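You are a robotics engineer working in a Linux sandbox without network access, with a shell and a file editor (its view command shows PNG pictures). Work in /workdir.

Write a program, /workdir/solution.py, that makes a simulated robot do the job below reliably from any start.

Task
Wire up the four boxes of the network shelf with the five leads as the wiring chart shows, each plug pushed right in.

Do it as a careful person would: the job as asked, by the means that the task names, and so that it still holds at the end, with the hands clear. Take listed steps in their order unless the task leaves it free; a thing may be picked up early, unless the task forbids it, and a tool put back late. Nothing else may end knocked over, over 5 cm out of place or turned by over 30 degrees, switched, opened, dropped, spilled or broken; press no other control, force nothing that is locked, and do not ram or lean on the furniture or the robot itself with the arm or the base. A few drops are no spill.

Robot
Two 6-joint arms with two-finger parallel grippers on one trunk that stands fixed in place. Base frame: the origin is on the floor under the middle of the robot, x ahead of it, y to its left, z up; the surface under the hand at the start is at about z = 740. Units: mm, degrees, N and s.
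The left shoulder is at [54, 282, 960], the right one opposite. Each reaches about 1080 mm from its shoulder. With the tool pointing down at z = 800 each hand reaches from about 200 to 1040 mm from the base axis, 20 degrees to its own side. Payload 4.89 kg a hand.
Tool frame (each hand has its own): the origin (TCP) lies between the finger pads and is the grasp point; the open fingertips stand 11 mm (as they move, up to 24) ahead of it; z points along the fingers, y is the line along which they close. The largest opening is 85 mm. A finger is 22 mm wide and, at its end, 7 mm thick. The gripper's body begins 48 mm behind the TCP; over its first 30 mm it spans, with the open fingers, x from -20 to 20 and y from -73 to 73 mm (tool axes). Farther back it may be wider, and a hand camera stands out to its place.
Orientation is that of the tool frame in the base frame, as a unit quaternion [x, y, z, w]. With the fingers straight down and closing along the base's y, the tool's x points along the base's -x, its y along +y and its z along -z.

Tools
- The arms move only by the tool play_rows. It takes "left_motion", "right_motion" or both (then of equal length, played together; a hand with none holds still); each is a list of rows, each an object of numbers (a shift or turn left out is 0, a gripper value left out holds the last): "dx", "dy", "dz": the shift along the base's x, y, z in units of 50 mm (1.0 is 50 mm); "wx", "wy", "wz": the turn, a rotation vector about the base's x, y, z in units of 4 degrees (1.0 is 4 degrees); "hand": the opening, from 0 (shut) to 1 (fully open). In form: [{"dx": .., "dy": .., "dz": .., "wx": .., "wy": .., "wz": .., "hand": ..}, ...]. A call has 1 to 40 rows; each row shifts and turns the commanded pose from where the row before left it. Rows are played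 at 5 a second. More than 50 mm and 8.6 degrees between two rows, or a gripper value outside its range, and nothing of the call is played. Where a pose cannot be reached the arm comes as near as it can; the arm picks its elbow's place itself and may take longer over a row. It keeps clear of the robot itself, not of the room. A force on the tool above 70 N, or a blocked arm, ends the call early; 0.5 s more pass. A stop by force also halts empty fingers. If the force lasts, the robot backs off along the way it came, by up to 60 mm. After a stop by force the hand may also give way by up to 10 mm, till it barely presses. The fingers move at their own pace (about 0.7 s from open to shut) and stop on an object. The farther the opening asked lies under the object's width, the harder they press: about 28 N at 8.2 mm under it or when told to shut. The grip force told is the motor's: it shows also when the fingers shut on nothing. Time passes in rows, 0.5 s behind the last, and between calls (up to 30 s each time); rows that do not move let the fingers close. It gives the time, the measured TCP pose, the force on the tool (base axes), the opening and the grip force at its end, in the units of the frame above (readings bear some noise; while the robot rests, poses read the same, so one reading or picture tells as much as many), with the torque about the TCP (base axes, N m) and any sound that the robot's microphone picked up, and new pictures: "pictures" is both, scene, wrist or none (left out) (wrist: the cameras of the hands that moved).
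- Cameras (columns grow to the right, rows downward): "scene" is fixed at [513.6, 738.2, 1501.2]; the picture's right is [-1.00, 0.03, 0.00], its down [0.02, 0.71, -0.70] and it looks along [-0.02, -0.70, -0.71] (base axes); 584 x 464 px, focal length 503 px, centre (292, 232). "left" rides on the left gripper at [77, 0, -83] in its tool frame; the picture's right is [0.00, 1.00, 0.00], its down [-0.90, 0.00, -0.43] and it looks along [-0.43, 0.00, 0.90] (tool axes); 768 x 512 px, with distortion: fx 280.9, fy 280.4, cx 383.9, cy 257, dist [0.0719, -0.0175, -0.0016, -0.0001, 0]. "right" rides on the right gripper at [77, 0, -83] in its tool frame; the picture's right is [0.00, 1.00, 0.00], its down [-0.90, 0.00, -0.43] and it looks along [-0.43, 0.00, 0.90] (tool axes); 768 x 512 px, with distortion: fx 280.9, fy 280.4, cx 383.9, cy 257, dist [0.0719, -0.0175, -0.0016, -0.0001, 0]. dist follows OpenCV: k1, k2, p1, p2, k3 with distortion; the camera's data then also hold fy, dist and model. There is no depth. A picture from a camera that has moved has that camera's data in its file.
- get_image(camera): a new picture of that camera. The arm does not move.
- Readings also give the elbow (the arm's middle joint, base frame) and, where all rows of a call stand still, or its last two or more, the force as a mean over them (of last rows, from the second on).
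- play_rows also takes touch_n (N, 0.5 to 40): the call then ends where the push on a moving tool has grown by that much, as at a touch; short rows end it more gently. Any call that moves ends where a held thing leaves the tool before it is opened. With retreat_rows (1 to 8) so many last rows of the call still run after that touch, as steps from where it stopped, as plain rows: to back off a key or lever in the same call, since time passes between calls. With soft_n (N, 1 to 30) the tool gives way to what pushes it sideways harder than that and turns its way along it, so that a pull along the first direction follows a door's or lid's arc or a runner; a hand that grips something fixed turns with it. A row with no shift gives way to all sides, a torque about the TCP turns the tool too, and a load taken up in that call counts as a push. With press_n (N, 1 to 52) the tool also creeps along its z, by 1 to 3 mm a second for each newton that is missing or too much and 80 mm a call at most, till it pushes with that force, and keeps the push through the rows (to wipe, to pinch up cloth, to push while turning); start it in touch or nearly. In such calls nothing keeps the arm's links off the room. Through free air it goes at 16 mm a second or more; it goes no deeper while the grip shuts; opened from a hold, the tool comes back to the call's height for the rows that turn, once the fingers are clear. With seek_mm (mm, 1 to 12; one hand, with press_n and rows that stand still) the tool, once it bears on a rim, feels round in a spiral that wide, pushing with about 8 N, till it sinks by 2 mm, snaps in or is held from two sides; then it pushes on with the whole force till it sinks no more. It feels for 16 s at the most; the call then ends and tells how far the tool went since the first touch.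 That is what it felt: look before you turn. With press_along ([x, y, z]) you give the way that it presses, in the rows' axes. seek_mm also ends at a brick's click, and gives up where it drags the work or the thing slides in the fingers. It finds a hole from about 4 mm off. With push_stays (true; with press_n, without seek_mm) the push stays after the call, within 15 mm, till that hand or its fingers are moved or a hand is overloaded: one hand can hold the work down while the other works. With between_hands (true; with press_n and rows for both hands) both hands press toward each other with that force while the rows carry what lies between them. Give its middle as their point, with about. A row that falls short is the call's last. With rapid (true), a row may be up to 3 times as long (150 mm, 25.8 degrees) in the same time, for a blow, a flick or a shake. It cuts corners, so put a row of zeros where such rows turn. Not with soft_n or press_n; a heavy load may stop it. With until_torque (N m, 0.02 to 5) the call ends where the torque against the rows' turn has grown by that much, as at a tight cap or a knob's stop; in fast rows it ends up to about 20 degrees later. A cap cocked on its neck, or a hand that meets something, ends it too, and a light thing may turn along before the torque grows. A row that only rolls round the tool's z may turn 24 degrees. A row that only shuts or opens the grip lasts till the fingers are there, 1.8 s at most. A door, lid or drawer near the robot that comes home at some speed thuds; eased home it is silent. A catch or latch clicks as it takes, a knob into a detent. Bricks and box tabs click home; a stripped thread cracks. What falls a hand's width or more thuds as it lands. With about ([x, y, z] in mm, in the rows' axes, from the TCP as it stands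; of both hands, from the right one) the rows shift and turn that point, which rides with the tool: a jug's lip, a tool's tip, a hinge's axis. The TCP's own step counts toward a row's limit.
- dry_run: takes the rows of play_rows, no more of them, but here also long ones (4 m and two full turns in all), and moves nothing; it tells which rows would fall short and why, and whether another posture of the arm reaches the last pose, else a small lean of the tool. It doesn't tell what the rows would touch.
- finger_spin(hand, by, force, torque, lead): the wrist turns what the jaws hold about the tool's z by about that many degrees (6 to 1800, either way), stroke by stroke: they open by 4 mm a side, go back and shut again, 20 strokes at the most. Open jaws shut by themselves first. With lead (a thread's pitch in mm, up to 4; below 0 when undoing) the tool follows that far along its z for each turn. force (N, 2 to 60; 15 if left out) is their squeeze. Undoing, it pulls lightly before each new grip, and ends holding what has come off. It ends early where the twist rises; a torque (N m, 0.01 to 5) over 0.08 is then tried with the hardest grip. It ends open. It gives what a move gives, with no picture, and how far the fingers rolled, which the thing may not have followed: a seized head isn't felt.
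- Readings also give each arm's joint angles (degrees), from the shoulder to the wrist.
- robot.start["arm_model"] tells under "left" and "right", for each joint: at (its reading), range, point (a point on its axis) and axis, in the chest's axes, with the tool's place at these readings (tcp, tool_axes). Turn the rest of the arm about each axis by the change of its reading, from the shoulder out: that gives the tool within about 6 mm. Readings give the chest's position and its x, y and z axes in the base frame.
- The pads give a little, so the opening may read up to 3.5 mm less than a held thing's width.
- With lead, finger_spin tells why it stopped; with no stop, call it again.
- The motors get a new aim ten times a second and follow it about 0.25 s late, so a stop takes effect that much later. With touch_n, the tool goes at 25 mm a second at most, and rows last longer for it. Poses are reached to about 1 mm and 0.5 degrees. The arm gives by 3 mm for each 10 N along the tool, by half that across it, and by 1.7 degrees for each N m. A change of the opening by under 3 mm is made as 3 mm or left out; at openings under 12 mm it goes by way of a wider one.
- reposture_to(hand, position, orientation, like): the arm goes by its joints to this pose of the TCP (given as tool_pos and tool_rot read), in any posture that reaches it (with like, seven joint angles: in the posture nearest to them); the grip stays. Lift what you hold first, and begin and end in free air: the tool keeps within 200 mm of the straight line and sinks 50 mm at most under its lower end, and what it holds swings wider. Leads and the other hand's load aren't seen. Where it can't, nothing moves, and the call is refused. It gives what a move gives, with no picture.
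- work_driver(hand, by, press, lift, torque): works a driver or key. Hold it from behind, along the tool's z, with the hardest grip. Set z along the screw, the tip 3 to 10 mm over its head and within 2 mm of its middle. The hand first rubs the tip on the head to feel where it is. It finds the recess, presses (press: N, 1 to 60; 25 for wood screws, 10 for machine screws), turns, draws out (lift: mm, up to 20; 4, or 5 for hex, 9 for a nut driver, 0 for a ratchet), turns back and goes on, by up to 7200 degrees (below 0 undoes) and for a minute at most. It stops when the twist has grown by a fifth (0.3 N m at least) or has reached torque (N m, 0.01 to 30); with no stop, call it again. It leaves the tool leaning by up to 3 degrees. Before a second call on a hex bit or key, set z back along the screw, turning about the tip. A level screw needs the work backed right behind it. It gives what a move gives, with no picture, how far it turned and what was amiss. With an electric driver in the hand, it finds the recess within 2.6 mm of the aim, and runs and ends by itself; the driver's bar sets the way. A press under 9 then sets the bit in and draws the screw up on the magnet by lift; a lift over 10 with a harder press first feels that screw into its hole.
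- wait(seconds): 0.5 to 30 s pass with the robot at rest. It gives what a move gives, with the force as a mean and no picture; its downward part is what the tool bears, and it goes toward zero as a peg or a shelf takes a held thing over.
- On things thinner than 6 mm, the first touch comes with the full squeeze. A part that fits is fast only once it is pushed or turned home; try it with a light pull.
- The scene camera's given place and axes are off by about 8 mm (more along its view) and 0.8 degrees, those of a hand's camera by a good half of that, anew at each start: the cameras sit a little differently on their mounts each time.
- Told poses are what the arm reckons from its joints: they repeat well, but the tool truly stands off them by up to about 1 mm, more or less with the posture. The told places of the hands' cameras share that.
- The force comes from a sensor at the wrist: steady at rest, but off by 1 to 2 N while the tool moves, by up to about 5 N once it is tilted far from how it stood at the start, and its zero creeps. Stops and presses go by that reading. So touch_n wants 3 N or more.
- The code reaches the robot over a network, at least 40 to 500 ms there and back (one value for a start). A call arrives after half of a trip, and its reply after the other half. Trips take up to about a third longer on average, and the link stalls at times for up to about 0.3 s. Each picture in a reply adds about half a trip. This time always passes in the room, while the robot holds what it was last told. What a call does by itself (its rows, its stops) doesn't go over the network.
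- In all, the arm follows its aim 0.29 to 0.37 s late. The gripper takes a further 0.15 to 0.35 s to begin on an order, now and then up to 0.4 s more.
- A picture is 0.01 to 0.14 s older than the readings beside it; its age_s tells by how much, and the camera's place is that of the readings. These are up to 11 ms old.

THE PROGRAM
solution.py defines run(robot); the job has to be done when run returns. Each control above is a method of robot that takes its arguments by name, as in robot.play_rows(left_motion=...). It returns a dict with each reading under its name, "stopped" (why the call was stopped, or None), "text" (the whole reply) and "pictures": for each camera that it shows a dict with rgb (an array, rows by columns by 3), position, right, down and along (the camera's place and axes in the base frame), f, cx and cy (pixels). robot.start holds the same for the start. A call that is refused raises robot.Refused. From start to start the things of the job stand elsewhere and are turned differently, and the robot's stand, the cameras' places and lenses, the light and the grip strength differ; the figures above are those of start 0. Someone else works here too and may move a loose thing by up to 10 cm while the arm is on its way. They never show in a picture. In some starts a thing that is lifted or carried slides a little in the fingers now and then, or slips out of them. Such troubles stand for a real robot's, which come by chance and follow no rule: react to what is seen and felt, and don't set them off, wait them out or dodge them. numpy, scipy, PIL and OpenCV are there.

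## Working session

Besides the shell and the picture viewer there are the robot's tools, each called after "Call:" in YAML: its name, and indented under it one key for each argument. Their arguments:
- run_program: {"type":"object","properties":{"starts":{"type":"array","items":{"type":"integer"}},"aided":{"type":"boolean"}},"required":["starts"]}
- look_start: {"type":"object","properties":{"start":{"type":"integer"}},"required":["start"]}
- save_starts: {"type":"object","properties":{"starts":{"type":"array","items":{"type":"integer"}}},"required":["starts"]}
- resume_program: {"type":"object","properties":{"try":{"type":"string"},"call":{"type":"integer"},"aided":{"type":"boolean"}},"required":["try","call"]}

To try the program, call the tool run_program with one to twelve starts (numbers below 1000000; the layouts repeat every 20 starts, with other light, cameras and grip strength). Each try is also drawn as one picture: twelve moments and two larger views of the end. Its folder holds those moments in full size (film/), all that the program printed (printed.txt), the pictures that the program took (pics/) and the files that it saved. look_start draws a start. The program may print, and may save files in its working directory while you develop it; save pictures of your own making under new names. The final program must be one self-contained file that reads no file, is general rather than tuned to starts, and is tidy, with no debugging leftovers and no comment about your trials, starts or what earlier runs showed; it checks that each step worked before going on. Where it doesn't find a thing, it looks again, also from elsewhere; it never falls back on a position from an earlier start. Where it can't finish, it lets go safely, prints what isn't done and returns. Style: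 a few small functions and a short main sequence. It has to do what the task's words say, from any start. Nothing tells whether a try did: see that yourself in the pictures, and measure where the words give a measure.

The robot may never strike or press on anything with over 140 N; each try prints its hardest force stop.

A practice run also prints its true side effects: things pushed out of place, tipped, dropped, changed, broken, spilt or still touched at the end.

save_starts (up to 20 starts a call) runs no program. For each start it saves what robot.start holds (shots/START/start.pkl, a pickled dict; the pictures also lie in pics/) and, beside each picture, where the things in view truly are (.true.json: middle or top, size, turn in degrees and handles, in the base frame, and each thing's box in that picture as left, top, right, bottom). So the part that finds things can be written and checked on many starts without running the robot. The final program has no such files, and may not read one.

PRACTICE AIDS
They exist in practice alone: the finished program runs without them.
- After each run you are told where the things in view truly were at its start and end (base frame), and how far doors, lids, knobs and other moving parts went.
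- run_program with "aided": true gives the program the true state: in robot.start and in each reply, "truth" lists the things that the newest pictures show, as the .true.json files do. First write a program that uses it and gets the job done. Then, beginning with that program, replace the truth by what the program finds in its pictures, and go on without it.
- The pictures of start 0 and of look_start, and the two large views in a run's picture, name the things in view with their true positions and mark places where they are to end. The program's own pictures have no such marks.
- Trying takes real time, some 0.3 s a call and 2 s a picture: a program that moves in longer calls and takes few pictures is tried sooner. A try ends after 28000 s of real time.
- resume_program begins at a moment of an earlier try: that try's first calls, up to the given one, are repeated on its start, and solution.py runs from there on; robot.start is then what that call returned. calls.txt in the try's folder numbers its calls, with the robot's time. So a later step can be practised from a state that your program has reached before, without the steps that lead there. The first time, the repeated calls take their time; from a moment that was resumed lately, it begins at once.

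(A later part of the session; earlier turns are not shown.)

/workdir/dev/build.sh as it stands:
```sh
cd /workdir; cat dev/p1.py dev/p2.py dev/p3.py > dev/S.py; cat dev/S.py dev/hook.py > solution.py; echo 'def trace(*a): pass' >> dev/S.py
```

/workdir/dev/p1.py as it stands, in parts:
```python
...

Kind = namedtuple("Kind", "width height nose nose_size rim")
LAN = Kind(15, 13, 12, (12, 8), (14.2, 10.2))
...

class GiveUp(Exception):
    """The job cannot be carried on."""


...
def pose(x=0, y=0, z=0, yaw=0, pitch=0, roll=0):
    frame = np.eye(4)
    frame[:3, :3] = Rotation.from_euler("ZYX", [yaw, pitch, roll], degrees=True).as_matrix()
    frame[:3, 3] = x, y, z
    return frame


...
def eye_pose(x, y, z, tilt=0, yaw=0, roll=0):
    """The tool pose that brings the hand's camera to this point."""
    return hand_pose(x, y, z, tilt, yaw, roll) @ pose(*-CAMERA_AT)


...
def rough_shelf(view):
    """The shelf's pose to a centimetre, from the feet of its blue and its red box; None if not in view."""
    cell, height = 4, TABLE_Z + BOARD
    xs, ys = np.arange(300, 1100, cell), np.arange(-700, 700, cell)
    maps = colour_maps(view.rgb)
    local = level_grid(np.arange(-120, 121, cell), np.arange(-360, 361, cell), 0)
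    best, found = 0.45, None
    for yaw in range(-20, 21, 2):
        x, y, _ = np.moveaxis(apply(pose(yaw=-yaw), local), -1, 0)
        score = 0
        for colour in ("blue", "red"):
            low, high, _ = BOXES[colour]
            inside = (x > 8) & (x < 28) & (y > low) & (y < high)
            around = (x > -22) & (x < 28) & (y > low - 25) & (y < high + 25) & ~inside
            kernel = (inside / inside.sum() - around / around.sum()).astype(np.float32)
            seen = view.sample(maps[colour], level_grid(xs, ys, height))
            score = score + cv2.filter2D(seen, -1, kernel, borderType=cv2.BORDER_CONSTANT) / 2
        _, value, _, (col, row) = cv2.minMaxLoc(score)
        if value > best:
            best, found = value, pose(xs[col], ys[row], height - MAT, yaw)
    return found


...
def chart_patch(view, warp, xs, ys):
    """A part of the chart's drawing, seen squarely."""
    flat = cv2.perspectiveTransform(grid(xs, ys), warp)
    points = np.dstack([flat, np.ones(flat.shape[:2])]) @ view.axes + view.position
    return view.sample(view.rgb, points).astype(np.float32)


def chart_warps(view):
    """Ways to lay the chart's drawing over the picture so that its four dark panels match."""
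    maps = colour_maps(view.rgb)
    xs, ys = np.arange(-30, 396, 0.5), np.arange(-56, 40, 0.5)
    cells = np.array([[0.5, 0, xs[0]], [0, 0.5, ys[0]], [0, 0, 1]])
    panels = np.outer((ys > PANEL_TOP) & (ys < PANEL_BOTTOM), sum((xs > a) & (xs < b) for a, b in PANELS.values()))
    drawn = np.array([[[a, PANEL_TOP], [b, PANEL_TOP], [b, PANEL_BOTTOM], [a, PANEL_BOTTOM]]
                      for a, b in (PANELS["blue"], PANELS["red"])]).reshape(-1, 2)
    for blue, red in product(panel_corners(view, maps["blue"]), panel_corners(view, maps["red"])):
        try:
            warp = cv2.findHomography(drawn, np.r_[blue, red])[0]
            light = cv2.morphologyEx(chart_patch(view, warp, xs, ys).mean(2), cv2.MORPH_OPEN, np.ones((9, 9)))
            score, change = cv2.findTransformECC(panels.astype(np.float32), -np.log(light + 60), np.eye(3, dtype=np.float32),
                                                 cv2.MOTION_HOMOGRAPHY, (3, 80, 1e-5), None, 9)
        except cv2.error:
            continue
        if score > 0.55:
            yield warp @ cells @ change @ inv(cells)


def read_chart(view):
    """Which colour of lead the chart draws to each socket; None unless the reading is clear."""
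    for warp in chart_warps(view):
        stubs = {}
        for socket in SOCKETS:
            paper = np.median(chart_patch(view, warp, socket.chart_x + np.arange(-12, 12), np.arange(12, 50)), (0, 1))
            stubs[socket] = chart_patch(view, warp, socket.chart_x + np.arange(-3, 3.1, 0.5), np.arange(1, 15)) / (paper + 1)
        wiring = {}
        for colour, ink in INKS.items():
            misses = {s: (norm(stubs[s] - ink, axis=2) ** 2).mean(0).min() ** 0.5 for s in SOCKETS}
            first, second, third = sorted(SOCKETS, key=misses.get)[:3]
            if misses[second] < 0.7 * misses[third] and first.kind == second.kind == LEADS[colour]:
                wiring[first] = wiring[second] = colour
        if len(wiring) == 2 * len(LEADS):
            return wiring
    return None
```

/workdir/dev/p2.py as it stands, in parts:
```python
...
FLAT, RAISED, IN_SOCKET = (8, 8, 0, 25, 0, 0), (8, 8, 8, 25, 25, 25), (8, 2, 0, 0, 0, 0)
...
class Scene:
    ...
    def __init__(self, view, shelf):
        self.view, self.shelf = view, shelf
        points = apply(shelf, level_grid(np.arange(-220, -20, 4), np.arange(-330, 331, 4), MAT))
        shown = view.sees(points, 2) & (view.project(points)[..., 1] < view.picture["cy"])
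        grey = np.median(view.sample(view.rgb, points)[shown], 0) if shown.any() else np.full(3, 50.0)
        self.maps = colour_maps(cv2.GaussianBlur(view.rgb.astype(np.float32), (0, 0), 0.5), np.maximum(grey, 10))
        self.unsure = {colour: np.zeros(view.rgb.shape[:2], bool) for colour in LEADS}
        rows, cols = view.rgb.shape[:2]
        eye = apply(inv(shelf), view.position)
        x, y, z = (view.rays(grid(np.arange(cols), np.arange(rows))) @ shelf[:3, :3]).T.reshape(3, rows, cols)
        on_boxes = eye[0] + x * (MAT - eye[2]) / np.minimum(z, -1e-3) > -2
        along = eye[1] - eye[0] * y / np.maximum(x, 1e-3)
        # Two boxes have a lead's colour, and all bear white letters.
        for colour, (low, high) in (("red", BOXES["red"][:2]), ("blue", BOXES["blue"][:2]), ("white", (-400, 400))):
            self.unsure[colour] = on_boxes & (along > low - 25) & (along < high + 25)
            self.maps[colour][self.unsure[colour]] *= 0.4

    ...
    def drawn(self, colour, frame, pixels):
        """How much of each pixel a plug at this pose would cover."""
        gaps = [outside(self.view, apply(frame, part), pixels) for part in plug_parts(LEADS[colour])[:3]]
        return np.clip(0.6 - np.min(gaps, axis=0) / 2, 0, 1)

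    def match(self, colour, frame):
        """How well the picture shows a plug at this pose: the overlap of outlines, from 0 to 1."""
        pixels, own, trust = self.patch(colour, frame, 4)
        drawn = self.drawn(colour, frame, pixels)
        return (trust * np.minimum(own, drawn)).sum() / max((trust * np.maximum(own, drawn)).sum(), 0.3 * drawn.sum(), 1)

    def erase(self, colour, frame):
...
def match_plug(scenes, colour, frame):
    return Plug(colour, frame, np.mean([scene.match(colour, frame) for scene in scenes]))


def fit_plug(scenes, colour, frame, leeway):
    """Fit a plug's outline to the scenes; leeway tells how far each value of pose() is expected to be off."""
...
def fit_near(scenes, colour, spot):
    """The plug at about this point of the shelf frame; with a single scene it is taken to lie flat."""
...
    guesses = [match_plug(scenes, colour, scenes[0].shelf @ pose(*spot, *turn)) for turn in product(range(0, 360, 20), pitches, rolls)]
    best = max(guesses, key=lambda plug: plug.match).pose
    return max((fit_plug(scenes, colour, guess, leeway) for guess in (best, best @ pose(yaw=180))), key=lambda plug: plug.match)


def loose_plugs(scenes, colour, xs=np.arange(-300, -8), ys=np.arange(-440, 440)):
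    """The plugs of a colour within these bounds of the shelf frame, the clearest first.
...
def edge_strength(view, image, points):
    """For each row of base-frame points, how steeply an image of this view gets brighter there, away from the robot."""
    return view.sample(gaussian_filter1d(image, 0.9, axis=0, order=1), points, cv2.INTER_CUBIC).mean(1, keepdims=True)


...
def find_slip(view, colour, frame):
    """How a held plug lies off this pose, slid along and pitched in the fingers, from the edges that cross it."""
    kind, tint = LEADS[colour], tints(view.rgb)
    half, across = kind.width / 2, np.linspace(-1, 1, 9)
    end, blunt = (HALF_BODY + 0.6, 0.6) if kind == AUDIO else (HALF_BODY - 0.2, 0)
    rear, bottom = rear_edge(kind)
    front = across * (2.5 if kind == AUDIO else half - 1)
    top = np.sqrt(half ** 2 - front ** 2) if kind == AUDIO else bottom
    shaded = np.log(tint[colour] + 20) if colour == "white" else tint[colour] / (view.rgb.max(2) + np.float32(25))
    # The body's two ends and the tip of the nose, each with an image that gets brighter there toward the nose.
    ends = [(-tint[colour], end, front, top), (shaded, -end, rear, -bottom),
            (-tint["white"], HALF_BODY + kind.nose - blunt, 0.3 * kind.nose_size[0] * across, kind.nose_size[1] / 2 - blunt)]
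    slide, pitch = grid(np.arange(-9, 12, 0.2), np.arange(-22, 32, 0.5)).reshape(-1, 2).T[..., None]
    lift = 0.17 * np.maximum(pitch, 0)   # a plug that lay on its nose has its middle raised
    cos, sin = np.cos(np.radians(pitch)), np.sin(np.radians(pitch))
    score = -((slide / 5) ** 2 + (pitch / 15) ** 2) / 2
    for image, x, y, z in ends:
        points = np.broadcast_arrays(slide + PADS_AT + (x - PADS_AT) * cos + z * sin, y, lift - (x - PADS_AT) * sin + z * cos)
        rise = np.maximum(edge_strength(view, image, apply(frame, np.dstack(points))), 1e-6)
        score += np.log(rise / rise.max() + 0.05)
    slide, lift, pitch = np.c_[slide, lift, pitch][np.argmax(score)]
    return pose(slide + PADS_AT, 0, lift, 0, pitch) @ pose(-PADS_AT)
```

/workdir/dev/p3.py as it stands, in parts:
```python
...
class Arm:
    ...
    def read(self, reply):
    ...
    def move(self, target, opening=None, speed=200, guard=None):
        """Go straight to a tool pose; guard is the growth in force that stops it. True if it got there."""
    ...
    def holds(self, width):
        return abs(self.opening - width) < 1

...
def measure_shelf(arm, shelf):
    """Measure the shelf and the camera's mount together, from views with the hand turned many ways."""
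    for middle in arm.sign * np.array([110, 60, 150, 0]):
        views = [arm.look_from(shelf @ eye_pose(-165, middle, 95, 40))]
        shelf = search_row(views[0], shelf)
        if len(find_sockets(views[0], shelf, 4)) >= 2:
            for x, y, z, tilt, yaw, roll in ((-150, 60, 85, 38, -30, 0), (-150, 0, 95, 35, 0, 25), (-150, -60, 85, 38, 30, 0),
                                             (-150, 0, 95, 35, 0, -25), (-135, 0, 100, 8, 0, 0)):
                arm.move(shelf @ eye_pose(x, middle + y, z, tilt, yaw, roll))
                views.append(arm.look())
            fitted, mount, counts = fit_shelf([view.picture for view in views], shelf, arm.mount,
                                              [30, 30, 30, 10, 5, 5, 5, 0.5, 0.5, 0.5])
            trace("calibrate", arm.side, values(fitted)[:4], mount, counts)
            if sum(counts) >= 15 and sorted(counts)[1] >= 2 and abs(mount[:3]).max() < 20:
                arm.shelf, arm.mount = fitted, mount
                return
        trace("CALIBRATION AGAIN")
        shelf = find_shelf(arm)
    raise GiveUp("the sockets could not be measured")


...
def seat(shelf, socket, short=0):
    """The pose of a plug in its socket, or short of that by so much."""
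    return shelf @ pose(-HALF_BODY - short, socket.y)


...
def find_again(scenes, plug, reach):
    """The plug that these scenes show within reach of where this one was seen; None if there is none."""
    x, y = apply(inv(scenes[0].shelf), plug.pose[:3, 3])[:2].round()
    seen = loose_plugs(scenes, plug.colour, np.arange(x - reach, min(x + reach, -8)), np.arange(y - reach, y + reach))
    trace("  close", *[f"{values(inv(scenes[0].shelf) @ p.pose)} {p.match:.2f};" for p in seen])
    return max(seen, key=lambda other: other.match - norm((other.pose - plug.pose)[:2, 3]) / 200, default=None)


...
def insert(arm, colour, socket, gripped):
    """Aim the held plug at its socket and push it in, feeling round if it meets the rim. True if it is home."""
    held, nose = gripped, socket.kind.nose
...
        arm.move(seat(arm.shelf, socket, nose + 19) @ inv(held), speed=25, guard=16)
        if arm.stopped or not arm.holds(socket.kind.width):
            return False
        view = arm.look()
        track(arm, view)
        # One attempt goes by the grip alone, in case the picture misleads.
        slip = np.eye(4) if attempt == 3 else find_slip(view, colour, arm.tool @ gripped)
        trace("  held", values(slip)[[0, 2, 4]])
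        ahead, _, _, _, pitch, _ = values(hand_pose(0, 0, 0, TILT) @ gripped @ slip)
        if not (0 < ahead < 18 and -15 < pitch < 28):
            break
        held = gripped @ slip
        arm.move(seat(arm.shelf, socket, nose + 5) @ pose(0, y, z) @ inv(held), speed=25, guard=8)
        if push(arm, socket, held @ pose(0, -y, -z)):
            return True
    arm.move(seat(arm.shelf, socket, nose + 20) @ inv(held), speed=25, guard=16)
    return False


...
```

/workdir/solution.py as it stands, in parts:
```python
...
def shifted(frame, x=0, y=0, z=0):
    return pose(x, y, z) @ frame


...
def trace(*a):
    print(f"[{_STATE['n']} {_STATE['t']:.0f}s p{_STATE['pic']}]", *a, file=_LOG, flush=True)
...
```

```bash
cd /workdir && python - <<'E'
def sub(path, pairs):
    s=open(path).read()
    for a,b in pairs:
        assert s.count(a)==1,(path,a,s.count(a))
        s=s.replace(a,b)
    open(path,'w').write(s)
s=open('dev/p1.py').read()
a=s.index('Kind = namedtuple'); b=s.index('class GiveUp')
s=s[:a]+'''# The plugs: the body's width and height, the nose's length and cross-section, the size of the socket's rim.
Kind = namedtuple("Kind", "width height nose nose_size rim")
LAN = Kind(15, 13, 12, (12, 8), (14.2, 10.2))
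USB = Kind(16, 9, 8, (12, 4.5), (14.5, 6.6))
VIDEO = Kind(20, 11, 8, (14, 4.5), (16.4, 6.6))
AUDIO = Kind(11, 11, 13, (3.5, 3.5), (5.6, 5.6))
LEADS = {"blue": LAN, "yellow": LAN, "green": AUDIO, "red": VIDEO, "white": USB}
HALF_BODY = 14   # half the length of a plug's body
SLEEVE = 11      # length of the sleeve between the body and the cord

# The shelf. For a socket, y is its place in the shelf frame and chart_x that of its symbol in the chart.
Socket = namedtuple("Socket", "name kind y chart_x")
SOCKETS = [
    Socket("DRIVE BOX USB", USB, 282, 0.3), Socket("DRIVE BOX LAN", LAN, 243, 25.5),
    Socket("NETWORK SWITCH 1", LAN, 183, 64), Socket("NETWORK SWITCH 2", LAN, 149, 86),
    Socket("NETWORK SWITCH 3", LAN, 115, 108), Socket("NETWORK SWITCH 4", LAN, 81, 129.8),
    Socket("MINI PC LAN", LAN, 24, 166.6), Socket("MINI PC AUDIO", AUDIO, -11, 189.3),
    Socket("MINI PC VIDEO", VIDEO, -46, 212), Socket("MINI PC USB", USB, -82, 235),
    Socket("DESK SWITCH USB A", USB, -137, 270.7), Socket("DESK SWITCH VIDEO A", VIDEO, -173, 293.7),
    Socket("DESK SWITCH AUDIO", AUDIO, -209, 317), Socket("DESK SWITCH USB B", USB, -244, 339.8),
    Socket("DESK SWITCH VIDEO B", VIDEO, -280, 363),
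]
BOXES = {"blue": (57, 207), "red": (-303, -113)}     # the coloured boxes, from y to y
STRETCHES = ((50, 400), (-110, 50), (-400, -110))    # the parts of the shelf that one look inspects
MAT = -36.4                                          # height of the mat in the shelf frame
TABLE_Z, BOARD = 740, 8                              # the table's height and the mat's above it

# The chart's drawing: the boxes' panels, and the colours of its lines against the paper.
PANELS = {"black": (-15.5, 42.5), "blue": (48.7, 146), "grey": (152, 249.5), "red": (255.5, 379.5)}
PANEL_TOP, PANEL_BOTTOM = -47, 9.7
INKS = {"blue": (0.3, 0.42, 0.85), "yellow": (1.05, 0.98, 0.45), "green": (0.35, 0.7, 0.36),
        "red": (0.82, 0.26, 0.28), "white": (1.2, 1.2, 1.3)}

# The hand.
CAMERA_AT = np.array([77, 0, -83])
FINGER_REACH, FINGER_HALF = 24, 11   # a fingertip's reach ahead of the TCP, and half its width
STIFFNESS = 2.8                      # N for each mm that the arm gives when it pushes a plug

# The way of working.
SAFE_Z = TABLE_Z + 150   # above this the fingers clear every box
TILT = 10                # the hand leans back by this much, to keep clear of the tall box
PADS_AT = -3.5           # where the fingers take a plug, along its axis
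FINE_GAP = 0.7           # a plug that stands out by more is not right in
LOOSE_GAP = 2            # a plug that stands out by more merely hangs in its socket
MAX_ROUNDS = 36


'''+s[b:]
open('dev/p1.py','w').write(s)
sub('dev/p1.py',[
("low, high, _ = BOXES[colour]","low, high = BOXES[colour]"),
('''        for colour in ("blue", "red"):
            low, high = BOXES[colour]
''','''        for colour, (low, high) in BOXES.items():
'''),
('''            score, change = cv2.findTransformECC(panels.astype(np.float32), -np.log(light + 60), np.eye(3, dtype=np.float32),
                                                 cv2.MOTION_HOMOGRAPHY, (3, 80, 1e-5), None, 9)''',
'''            score, change = cv2.findTransformECC(np.float32(panels), -np.log(light + 60), np.eye(3, dtype=np.float32),
                                                 cv2.MOTION_HOMOGRAPHY, (3, 80, 1e-5), None, 9)'''),
('''            paper = np.median(chart_patch(view, warp, socket.chart_x + np.arange(-12, 12), np.arange(12, 50)), (0, 1))
            stubs[socket] = chart_patch(view, warp, socket.chart_x + np.arange(-3, 3.1, 0.5), np.arange(1, 15)) / (paper + 1)
''','''            paper = chart_patch(view, warp, socket.chart_x + np.arange(-12, 12), np.arange(12, 50))
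            stub = chart_patch(view, warp, socket.chart_x + np.arange(-3, 3.1, 0.5), np.arange(1, 15))
            stubs[socket] = stub / (np.median(paper, (0, 1)) + 1)
'''),
])
sub('dev/p2.py',[
('''(("red", BOXES["red"][:2]), ("blue", BOXES["blue"][:2]), ("white", (-400, 400))):''','''dict(BOXES, white=(-400, 400)).items():'''),
('''        return (trust * np.minimum(own, drawn)).sum() / max((trust * np.maximum(own, drawn)).sum(), 0.3 * drawn.sum(), 1)
''','''        return trust @ np.minimum(own, drawn) / max(trust @ np.maximum(own, drawn), 0.3 * drawn.sum(), 1)
'''),
('''    pitches, rolls, leeway = ([0], [0], FLAT) if len(scenes) == 1 else ((-25, 0, 25, 50), (-55, 0, 55), RAISED)
    guesses = [match_plug(scenes, colour, scenes[0].shelf @ pose(*spot, *turn)) for turn in product(range(0, 360, 20), pitches, rolls)]
    best = max(guesses, key=lambda plug: plug.match).pose
    return max((fit_plug(scenes, colour, guess, leeway) for guess in (best, best @ pose(yaw=180))), key=lambda plug: plug.match)
''','''    pitches, rolls, leeway = ([0], [0], FLAT) if len(scenes) == 1 else ((-25, 0, 25, 50), (-55, 0, 55), RAISED)
    guesses = [match_plug(scenes, colour, scenes[0].shelf @ pose(*spot, *turn))
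               for turn in product(range(0, 360, 20), pitches, rolls)]
    best = max(guesses, key=lambda plug: plug.match).pose
    fits = [fit_plug(scenes, colour, guess, leeway) for guess in (best, best @ pose(yaw=180))]
    return max(fits, key=lambda plug: plug.match)
'''),
('''    """For each row of base-frame points, how steeply an image of this view gets brighter there, away from the robot."""''',
 '''    """For each row of base-frame points, how steeply an image of this view brightens there, away from the robot."""'''),
('''            (-tint["white"], HALF_BODY + kind.nose - blunt, 0.3 * kind.nose_size[0] * across, kind.nose_size[1] / 2 - blunt)]''',
 '''            (-tint["white"], HALF_BODY + kind.nose - blunt, 0.3 * nose_width * across, nose_height / 2 - blunt)]'''),
('''    half, across = kind.width / 2, np.linspace(-1, 1, 9)
''','''    half, (nose_width, nose_height), across = kind.width / 2, kind.nose_size, np.linspace(-1, 1, 9)
'''),
('''        points = np.broadcast_arrays(slide + PADS_AT + (x - PADS_AT) * cos + z * sin, y, lift - (x - PADS_AT) * sin + z * cos)
''','''        lever = x - PADS_AT
        points = np.broadcast_arrays(slide + PADS_AT + lever * cos + z * sin, y, raised - lever * sin + z * cos)
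'''),
("    lift = 0.17 *","    raised = 0.17 *"),
('''    slide, lift, pitch = np.c_[slide, lift, pitch][np.argmax(score)]
    return pose(slide + PADS_AT, 0, lift, 0, pitch) @ pose(-PADS_AT)''','''    slide, raised, pitch = np.c_[slide, raised, pitch][np.argmax(score)]
    return pose(slide + PADS_AT, 0, raised, 0, pitch) @ pose(-PADS_AT)'''),
])
sub('dev/p3.py',[
('''            for x, y, z, tilt, yaw, roll in ((-150, 60, 85, 38, -30, 0), (-150, 0, 95, 35, 0, 25), (-150, -60, 85, 38, 30, 0),
                                             (-150, 0, 95, 35, 0, -25), (-135, 0, 100, 8, 0, 0)):
                arm.move(shelf @ eye_pose(x, middle + y, z, tilt, yaw, roll))
''','''            for x, y, z, *turns in ((-150, 60, 85, 38, -30, 0), (-150, 0, 95, 35, 0, 25), (-150, -60, 85, 38, 30, 0),
                                    (-150, 0, 95, 35, 0, -25), (-135, 0, 100, 8, 0, 0)):
                arm.move(shelf @ eye_pose(x, middle + y, z, *turns))
'''),
('''    seen = loose_plugs(scenes, plug.colour, np.arange(x - reach, min(x + reach, -8)), np.arange(y - reach, y + reach))
''','''    xs, ys = np.arange(min(x, -8) - reach, min(x + reach, -8)), np.arange(y - reach, y + reach)
    seen = loose_plugs(scenes, plug.colour, xs, ys)
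'''),
('''    for attempt, (y, z) in enumerate(((0, 0), (0, 1.5), (0, -1.5), (0, 0), (0, -3.5), (1.3, 0), (-1.3, 0), (0, 3.5), (0, -5.5))):
''','''    offsets = ((0, 0), (0, 1.5), (0, -1.5), (0, 0), (0, -3.5), (1.3, 0), (-1.3, 0), (0, 3.5), (0, -5.5))
    for attempt, (y, z) in enumerate(offsets):
'''),
])
E
cat > dev/final.sh <<'E'
cd /workdir; cat dev/p1.py dev/p2.py dev/p3.py | grep -v '^ *trace(' > solution.py
E
sh dev/final.sh; awk 'length>120{print FILENAME": "FNR": "length}' solution.py; grep -n "trace" solution.py; python -c "import solution"; python -m pyflakes solution.py 2>&1 | head; wc -l solution.py; sed -n '/^# -* the arms/,$p' solution.py
```

```text
python3.13: No module named pyflakes
979 solution.py
# ---------------------------------------------------------------- the arms

class Arm:
    """One arm, with what its own camera has measured: its mount and the shelf's pose."""

    def __init__(self, robot, side):
        self.robot, self.side = robot, side
        self.sign = 1 if side == "left" else -1
        self.mount, self.shelf, self.parked = np.zeros(6), None, False
        self.read(robot.start)

    def read(self, reply):
        self.tool = np.eye(4)
        self.tool[:3, :3] = Rotation.from_quat(reply[self.side + "_tool_rot"]).as_matrix()
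        self.tool[:3, 3] = reply[self.side + "_tool_pos"]
        self.force = np.array(reply[self.side + "_wrist_force"], float)
        self.opening, self.squeeze = reply[self.side + "_opening"], reply[self.side + "_gripper_force"]
        self.stopped = reply.get("stopped")
        self.snapped = "snap" in str(reply.get("heard", ""))

    def play(self, rows, **options):
        self.parked = False
        self.read(self.robot.play_rows(**{self.side + "_motion": rows}, **options))

    def move(self, target, opening=None, speed=200, guard=None):
        """Go straight to a tool pose; guard is the growth in force that stops it. True if it got there."""
        shift = target[:3, 3] - self.tool[:3, 3]
        turn = Rotation.from_matrix(target[:3, :3] @ self.tool[:3, :3].T).as_rotvec(degrees=True)
        count = int(np.ceil(max(norm(shift) * 5 / speed, norm(turn) / 7.5, 1)))
        row = dict(zip(("dx", "dy", "dz", "wx", "wy", "wz"), (np.r_[shift / 50, turn / 4] / count).tolist()))
        if opening is not None:
            row["hand"] = opening / 85
        rows = [row] * count + [{"dx": 0.0}]
        for first in range(0, len(rows), 40):
            self.play(rows[first:first + 40], **({"touch_n": guard} if guard else {}))
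            if self.stopped:
                return False
        return norm(target[:3, 3] - self.tool[:3, 3]) < 5

    def travel(self, target, opening=None):
        """Go to a tool pose with an empty hand, over the top of the boxes. True if it got there."""
        if self.tool[2, 3] < SAFE_Z - 5:
            if norm(target[:2, 3] - self.tool[:2, 3]) < 10:
                return self.move(target, opening, guard=8)
            self.move(shifted(self.tool, z=SAFE_Z - self.tool[2, 3]))
        if target[2, 3] > SAFE_Z - 5:
            return self.move(target, opening)
        return self.move(shifted(target, z=SAFE_Z - target[2, 3]), opening) and self.move(target, guard=8)

    def grip(self, opening):
        self.play([{"hand": opening / 85}])

    def holds(self, width):
        return abs(self.opening - width) < 1

    def let_go(self):
        self.grip(max(self.opening, 11) + 9)
        self.move(shifted(self.tool, z=50), speed=100)

    def look(self):
        return View(self.robot.get_image(camera=self.side)["pictures"][self.side], self.mount)

    def look_from(self, eye):
        self.travel(eye, 85)
        return self.look()

    def park(self):
        """Set down what the hand may still hold and go out of the way."""
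        if self.squeeze > 10:
            self.move(shifted(self.tool, z=TABLE_Z - self.tool[2, 3]), guard=4)
            self.let_go()
        if not self.parked:
            self.parked = self.travel(hand_pose(430, self.sign * 480, TABLE_Z + 300), 85)


def arm_for(arms, shelf, y):
    """The arm for work at this place along the shelf, with the other one out of its way."""
    arm, other = arms if apply(shelf, [0, y, 0])[1] > 0 else arms[::-1]
    other.park()
    if arm.shelf is None or norm((arm.shelf - shelf)[:2, 3]) > 12:
        measure_shelf(arm, shelf)
    return arm


# ---------------------------------------------------------------- looking round

def find_shelf(arm):
    """Look over the table, from one place after another, till the shelf shows; then look from above."""
    for x, y, tilt in ((350, 40, 30), (450, 200, 30), (300, -40, 15), (450, -40, 40)):
        shelf = rough_shelf(arm.look_from(eye_pose(x, arm.sign * y, TABLE_Z + 330, tilt)))
        if shelf is not None:
            closer = rough_shelf(arm.look_from(shelf @ eye_pose(-175, 0, 250, 5)))
            if closer is not None and norm((closer - shelf)[:3, 3]) < 130:
                return closer
    raise GiveUp("the shelf was not found")


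def measure_shelf(arm, shelf):
    """Measure the shelf and the camera's mount together, from views with the hand turned many ways."""
    for middle in arm.sign * np.array([110, 60, 150, 0]):
        views = [arm.look_from(shelf @ eye_pose(-165, middle, 95, 40))]
        shelf = search_row(views[0], shelf)
        if len(find_sockets(views[0], shelf, 4)) >= 2:
            for x, y, z, *turns in ((-150, 60, 85, 38, -30, 0), (-150, 0, 95, 35, 0, 25), (-150, -60, 85, 38, 30, 0),
                                    (-150, 0, 95, 35, 0, -25), (-135, 0, 100, 8, 0, 0)):
                arm.move(shelf @ eye_pose(x, middle + y, z, *turns))
                views.append(arm.look())
            fitted, mount, counts = fit_shelf([view.picture for view in views], shelf, arm.mount,
                                              [30, 30, 30, 10, 5, 5, 5, 0.5, 0.5, 0.5])
            if sum(counts) >= 15 and sorted(counts)[1] >= 2 and abs(mount[:3]).max() < 20:
                arm.shelf, arm.mount = fitted, mount
                return
        shelf = find_shelf(arm)
    raise GiveUp("the sockets could not be measured")


def track(arm, view):
    """Follow the shelf, which creeps when it is pushed. False if its sockets do not show as expected."""
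    shelf, _, (count,) = fit_shelf([view.picture], arm.shelf, arm.mount, [5, 5, 0.01, 0.4] + [0.001] * 6)
    if count >= 2:
        arm.shelf = shelf
    return count >= 2


def check_shelf(arm, y):
    """Look at the sockets near this place; True if the shelf is still there, else measure it anew."""
    for eye in (eye_pose(-150, y, 95, 40), eye_pose(-170, 0.7 * y, 130, 40)):
        if track(arm, arm.look_from(arm.shelf @ eye)):
            return True
    measure_shelf(arm, find_shelf(arm))
    return False


def find_wiring(arm, shelf):
    """Read the chart that stands behind the boxes: the colour of lead for each socket that gets one."""
    for x, y, z, tilt in ((-10, 60, 210, 58), (-100, 60, 230, 58), (-50, -60, 220, 55), (-50, 180, 220, 55),
                          (30, 40, 240, 48), (-180, 0, 260, 55)):
        wiring = read_chart(arm.look_from(shelf @ eye_pose(x, y, z, tilt)))
        if wiring:
            return wiring
    raise GiveUp("the wiring chart could not be read")


def seat(shelf, socket, short=0):
    """The pose of a plug in its socket, or short of that by so much."""
    return shelf @ pose(-HALF_BODY - short, socket.y)


def look_at_mat(arm, eye, seated, opening=85):
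    """A scene from this tool pose, without the plugs that are seated (their colours, by socket)."""
    arm.travel(eye, opening)
    scene = Scene(arm.look(), arm.shelf)
    for socket, colour in seated.items():
        scene.erase(colour, seat(arm.shelf, socket))
    return scene


def survey(arm, wanted, seated, setbacks):
    """The loose plugs for the wanted sockets, with their poses in the shelf frame, and the scene that shows them."""
    eyes = [(-165, 30, 250), (-60, 30, 230), (-230, 0, 300), (-110, 180, 200), (-110, -120, 200)]
    results = []
    for x, y, z in np.roll(eyes, -(setbacks // 2), 0)[:3]:
        scene = look_at_mat(arm, arm.shelf @ eye_pose(x, y * arm.sign, z), seated)
        plugs = [plug._replace(pose=inv(arm.shelf) @ plug.pose)
                 for colour, count in Counter(wanted.values()).items() for plug in loose_plugs([scene], colour)[:count]]
        results.append((plugs, scene))
        if len(plugs) == len(wanted):
            break
    return max(results, key=lambda result: sum(plug.match for plug in result[0]))


def choose(plugs, sockets, last, setbacks):
    """The plug and socket to begin with, such that in the whole rest of the job the cords get least in the way.

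    sockets gives the colour for each socket that is still to be filled. The last one tried comes
    first again, unless it keeps failing.
    """
    across = [plug.pose[1, 3] for plug in plugs]

    def trouble(i, socket, lying):
        twins = [across[k] for k in lying if plugs[k].colour == plugs[i].colour]
        cord = socket.y + sum(np.clip((y - socket.y) / 10, -12, 12) for y in twins)
        covered = sum(np.exp(-((across[k] - cord) / 25) ** 2) for k in lying)
        covered += 0.3 * sum((across[k] - socket.y) * (across[k] - y) < 0 for k in lying for y in twins)
        # Carried across the lead's other plug while that is loose, the cord would turn it over.
        crossed = any((y - across[i]) * (y - socket.y) < 0 for y in twins)
        return covered + 2 * crossed + abs(socket.y - across[i]) * (1 + len(twins)) / 2000

    def options(lying, free):
        return [(trouble(i, s, lying - {i}) + least(lying - {i}, free - {s}), i, s)
                for i in lying for s in free if sockets[s] == plugs[i].colour]

    @lru_cache(None)
    def least(lying, free):
        return min((cost for cost, _, _ in options(lying, free)), default=0)

    again = 10 if setbacks % 6 == 5 else -1
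    _, i, socket = min(options(frozenset(range(len(plugs))), frozenset(sockets)),
                       key=lambda option: option[0] + again * (option[2] == last))
    return plugs[i], socket


# ---------------------------------------------------------------- handling a plug

def grasp_pose(plug, along=PADS_AT):
    """The tool pose that takes a plug at this place on its axis, the fingertips just clear of what it lies on.

    The thin sleeve and cord behind the body are taken upright and lower.
    """
    x, y, z, yaw, pitch, _ = values(plug.pose @ pose(along - PADS_AT))
    tilt, clear = (TILT, 1.3) if along > -HALF_BODY else (0, 0.3)
    cos, sin = np.cos(np.radians(tilt)), np.sin(np.radians(tilt))
    above = clear + FINGER_REACH * cos + FINGER_HALF * sin - LEADS[plug.colour].height / 2
    return (pose(x, y, z, np.clip(yaw, -85, 85), np.clip(0.6 * pitch, -15, 25))
            @ hand_pose(PADS_AT - above * sin / cos, 0, above, tilt))


def find_again(scenes, plug, reach):
    """The plug that these scenes show within reach of where this one was seen; None if there is none."""
    x, y = apply(inv(scenes[0].shelf), plug.pose[:3, 3])[:2].round()
    xs, ys = np.arange(min(x, -8) - reach, min(x + reach, -8)), np.arange(y - reach, y + reach)
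    seen = loose_plugs(scenes, plug.colour, xs, ys)
    return max(seen, key=lambda other: other.match - norm((other.pose - plug.pose)[:2, 3]) / 200, default=None)


def look_closely(arm, plug, seated, disturbed):
    """Measure a plug that was seen from afar, first from two sides if it may not lie flat; None if it is gone."""
    kind = LEADS[plug.colour]
    if disturbed:
        x, y, _ = apply(inv(arm.shelf), plug.pose[:3, 3])
        scenes = [look_at_mat(arm, arm.shelf @ eye_pose(x - back, y + aside, 175, TILT), seated)
                  for back, aside in ((120, 50), (20, -50))]
        raised = find_again(scenes, plug, 45)
        if raised is None:
            return None
        x, y, _, yaw, _, _ = values(inv(arm.shelf) @ raised.pose)
        plug = fit_plug(scenes, plug.colour, arm.shelf @ pose(x, y, MAT + kind.height / 2, yaw), FLAT)
        if raised.match > plug.match + 0.05:
            return raised._replace(pose=shifted(raised.pose, z=-1.3))
    return find_again([look_at_mat(arm, shifted(grasp_pose(plug), z=45), seated, kind.width + 14)], plug, 25)


def take(arm, plug, along, opening, leeway):
    """Grip a plug that lies under the hand. Gives its pose in the tool frame; None if the fingers are stopped."""
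    grasp = grasp_pose(plug, along)
    if arm.travel(shifted(grasp, z=20), opening):
        arm.move(grasp, speed=25, guard=4)
    if arm.tool[2, 3] - grasp[2, 3] > leeway:
        arm.move(shifted(arm.tool, z=30), speed=100)
        return None
    arm.grip(0)
    (ahead, _, _, x), _, (down, _, _, z), _ = inv(arm.tool) @ plug.pose
    return pose(x, 0, z, pitch=-np.degrees(np.arctan2(down, ahead)))


def lift(arm, held):
    """Raise the held plug above the sockets; if it catches under something, draw it back first. True if free."""
    for back in (0, 35):
        if back:
            arm.move(shifted(arm.tool @ held @ pose(-back) @ inv(held), z=-3), guard=6)
        if arm.move(shifted(arm.tool, z=arm.shelf[2, 3] + 45 - arm.tool[2, 3]), guard=6):
            return True
    return False


def put_down(arm, held, spot, roll=0):
    """Lay the held plug down, from behind so that its cord is not sprung; rolled, it falls onto its next face."""
    target = arm.shelf @ spot @ pose(roll=roll) @ inv(held)
    if lift(arm, held) and arm.move(shifted(target, x=-35, z=55), guard=6):
        arm.move(shifted(target, z=25), guard=6)
    arm.move(shifted(arm.tool, z=target[2, 3] - arm.tool[2, 3]), guard=4)
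    arm.let_go()


def draw_out(arm, plug, spot, leeway):
    """Take a plug that is hemmed in by its sleeve or its cord, draw it back and lay it at a free spot."""
    for along in (-27, -45):
        held = take(arm, plug, along, 16, leeway)
        if held is not None:
            if arm.opening > 2:
                arm.move(plug.pose @ pose(-35, 0, 6) @ inv(held), guard=6)
                return put_down(arm, held, spot)
            arm.let_go()


def press(arm, socket, held, force):
    """Press the held plug toward its seat with about this force, then ease off. True if it snapped in."""
    home = seat(arm.shelf, socket)
    ahead = home[:3, 0]
    arm.move(home @ pose(force / STIFFNESS + 1.5) @ inv(held), speed=10, guard=force)
    snapped = arm.snapped
    if arm.force @ ahead < -4:
        arm.move(shifted(arm.tool, *(arm.force @ ahead / STIFFNESS * ahead)))
    return snapped or arm.snapped


def push(arm, socket, held):
    """Push the held plug at its socket, harder the farther it gets in. True once it has snapped home."""
    for force, deep_enough in ((12, 8.5), (20, 5), (28, 0)):
        if press(arm, socket, held, force):
            return True
        if not -4 < -(inv(seat(arm.shelf, socket)) @ arm.tool @ held)[0, 3] < deep_enough:
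            break
    return False


def insert(arm, colour, socket, gripped):
    """Aim the held plug at its socket and push it in, feeling round if it meets the rim. True if it is home."""
    held, nose = gripped, socket.kind.nose
    offsets = ((0, 0), (0, 1.5), (0, -1.5), (0, 0), (0, -3.5), (1.3, 0), (-1.3, 0), (0, 3.5), (0, -5.5))
    for attempt, (y, z) in enumerate(offsets):
        arm.move(seat(arm.shelf, socket, nose + 19) @ inv(held), speed=25, guard=16)
        if arm.stopped or not arm.holds(socket.kind.width):
            return False
        view = arm.look()
        track(arm, view)
        # One attempt goes by the grip alone, in case the picture misleads.
        slip = np.eye(4) if attempt == 3 else find_slip(view, colour, arm.tool @ gripped)
        ahead, _, _, _, pitch, _ = values(hand_pose(0, 0, 0, TILT) @ gripped @ slip)
        if not (0 < ahead < 18 and -15 < pitch < 28):
            break
        held = gripped @ slip
        arm.move(seat(arm.shelf, socket, nose + 5) @ pose(0, y, z) @ inv(held), speed=25, guard=8)
        if push(arm, socket, held @ pose(0, -y, -z)):
            return True
    arm.move(seat(arm.shelf, socket, nose + 20) @ inv(held), speed=25, guard=16)
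    return False


def connect(arm, plug, socket, seated, spot, tries):
    """Take a plug to its socket and push it in, or else lay it down at a free spot. True if it is home."""
    if not check_shelf(arm, socket.y):
        return False
    plug = look_closely(arm, plug._replace(pose=arm.shelf @ plug.pose), seated, tries > 0)
    if plug is None:
        return False
    kind, leeway = socket.kind, 4.5 + 2.5 * (tries % 3)
    held = take(arm, plug, PADS_AT, kind.width + 14, leeway)
    if held is None:
        held = take(arm, plug, PADS_AT, kind.width + 5, leeway)
    if held is None:
        draw_out(arm, plug, spot, leeway)
        return False
    home = (arm.holds(kind.width) and lift(arm, held)
            and arm.move(shifted(seat(arm.shelf, socket, 50), z=22) @ inv(held), guard=6)
            and insert(arm, plug.colour, socket, held))
    if home or not kind.height - 1 < arm.opening < kind.width + 6:
        arm.let_go()
    else:
        on_edge = arm.holds(kind.height) and not arm.holds(kind.width)
        put_down(arm, held, spot, roll=55 * (-1) ** tries if on_edge else 0)
    return home


def reseat(arm, colour, socket, gap):
    """Press home a plug that stands out by gap; one that merely hangs there is put in anew, or else laid down."""
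    held = take(arm, Plug(colour, seat(arm.shelf, socket, gap), 1), PADS_AT, socket.kind.width + 9, 5)
    if held is None:
        return
    if arm.holds(socket.kind.width):
        if gap < LOOSE_GAP:
            press(arm, socket, held, 20)
        elif not insert(arm, colour, socket, held):
            return put_down(arm, held, pose(-90, socket.y, MAT + socket.kind.height / 2))
    arm.let_go()


# ---------------------------------------------------------------- the job

def inspect(arm, wiring, done, tolerance):
    """Look at some neighbouring sockets and correct done by what shows.

    Plugs that stand out by more than tolerance are pushed in again; gives their sockets.
    """
    y = np.mean([socket.y for socket in wiring])
    check_shelf(arm, y)
    front = arm.look_from(arm.shelf @ eye_pose(-150, y, 95, 40))
    free = {socket for socket, _ in find_sockets(front, arm.shelf, 3)} & set(wiring)
    top = look_at_mat(arm, arm.shelf @ eye_pose(-25, y, 185), {})
    gaps = {socket: find_gap(top.view, colour, seat(arm.shelf, socket)) for socket, colour in wiring.items()
            if socket not in free and fit_plug([top], colour, seat(arm.shelf, socket, 2), IN_SOCKET).match > 0.6}
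    done.difference_update(free)
    done.update(gaps)
    # Comparing the plugs with each other is finer than going by the shelf's pose.
    flush = min(np.median(list(gaps.values()) or [0]), 0.6)
    proud = [socket for socket, gap in gaps.items() if gap - flush > tolerance]
    for socket in proud:
        reseat(arm, wiring[socket], socket, gaps[socket] - flush)
    return proud


def wire_up(arms, wiring, done):
    """Read the chart and connect plug after plug, till a last look finds them all home."""
    arm, socket, setbacks, proud = arms[0], None, 0, []
    arms[1].park()
    shelf = find_shelf(arm)
    wiring.update(find_wiring(arm, shelf))
    measure_shelf(arm, shelf)
    for _ in range(MAX_ROUNDS):
        seated = {s: colour for s, colour in wiring.items() if s in done}
        wanted = {s: colour for s, colour in wiring.items() if s not in done}
        plugs, scene = survey(arm, wanted, seated, setbacks) if wanted else ([], None)
        if plugs:
            plug, socket = choose(plugs, wanted, socket, setbacks)
            arm = arm_for(arms, arm.shelf, (socket.y + plug.pose[1, 3]) / 2)
            if connect(arm, plug, socket, seated, scene.free_spot(plug), setbacks):
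                done.add(socket)
                setbacks = 0
                continue
        else:
            proud = []
            for low, high in STRETCHES:
                arm = arm_for(arms, arm.shelf, (low + high) / 2)
                stretch = {s: colour for s, colour in wiring.items() if low < s.y < high}
                proud += inspect(arm, stretch, done, FINE_GAP if setbacks < 2 else LOOSE_GAP)
            if len(done) == len(wiring) and not proud:
                return
        setbacks += 1
    done.difference_update(proud)
    raise GiveUp("too many attempts failed")


def run(robot):
    arms, wiring, done = (Arm(robot, "left"), Arm(robot, "right")), {}, set()
    try:
        wire_up(arms, wiring, done)
        print("All ten plugs are home.")
    except (GiveUp, robot.Refused) as reason:
        left = [f"{colour} lead to {socket.name}" for socket, colour in wiring.items() if socket not in done]
        print(f"Stopped, because {reason}. Not done: {', '.join(left) or 'the wiring'}.")
    finally:
        for arm in arms:
            arm.park()
```

```bash
cd /workdir && python - <<'E'
s=open('dev/p3.py').read()
a='''        if not -4 < -(inv(seat(arm.shelf, socket)) @ arm.tool @ held)[0, 3] < deep_enough:
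            break
'''
b='''        short = -(inv(seat(arm.shelf, socket)) @ arm.tool @ held)[0, 3]
        if not (arm.holds(socket.kind.width) and -4 < short < deep_enough):
            break
'''
assert a in s
s=s.replace(a,b)
a='''    for back in (0, 35):
        if back:
            trace("  SNAG")
            arm.move(shifted(arm.tool @ held @ pose(-back) @ inv(held), z=-3), guard=6)
        if arm.move(shifted(arm.tool, z=arm.shelf[2, 3] + 45 - arm.tool[2, 3]), guard=6):
            return True
    return False
'''
b='''    height = arm.shelf[2, 3] + 45
    if arm.move(shifted(arm.tool, z=height - arm.tool[2, 3]), guard=6):
        return True
    trace("  SNAG")
    if arm.opening < 2:
        return False
    arm.move(shifted(arm.tool @ held @ pose(-35) @ inv(held), z=-3), guard=6)
    return arm.move(shifted(arm.tool, z=height - arm.tool[2, 3]), guard=6)
'''
assert a in s
s=s.replace(a,b)
open('dev/p3.py','w').write(s)
E
sh dev/final.sh; python -c "import solution"; cp solution.py sol_final1.py; ls runs/017_start9 | grep -v '^v0\|^v1'; head -c 600 runs/017_start9/printed.txt; tail -3 runs/017_start9/calls.txt | cut -c1-300; ls runs/017_start9/film
```

```text
calls.txt
film
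film.png
log.txt
pics
printed.txt
solution.py
All ten plugs are home.
376 754.9 s play_rows
377 755.2 s get_image
378 759.1 s play_rows
00_0s.png
01_37s.png
02_64s.png
03_106s.png
04_139s.png
05_195s.png
06_243s.png
07_339s.png
08_421s.png
09_578s.png
10_676s.png
11_759s.png
```

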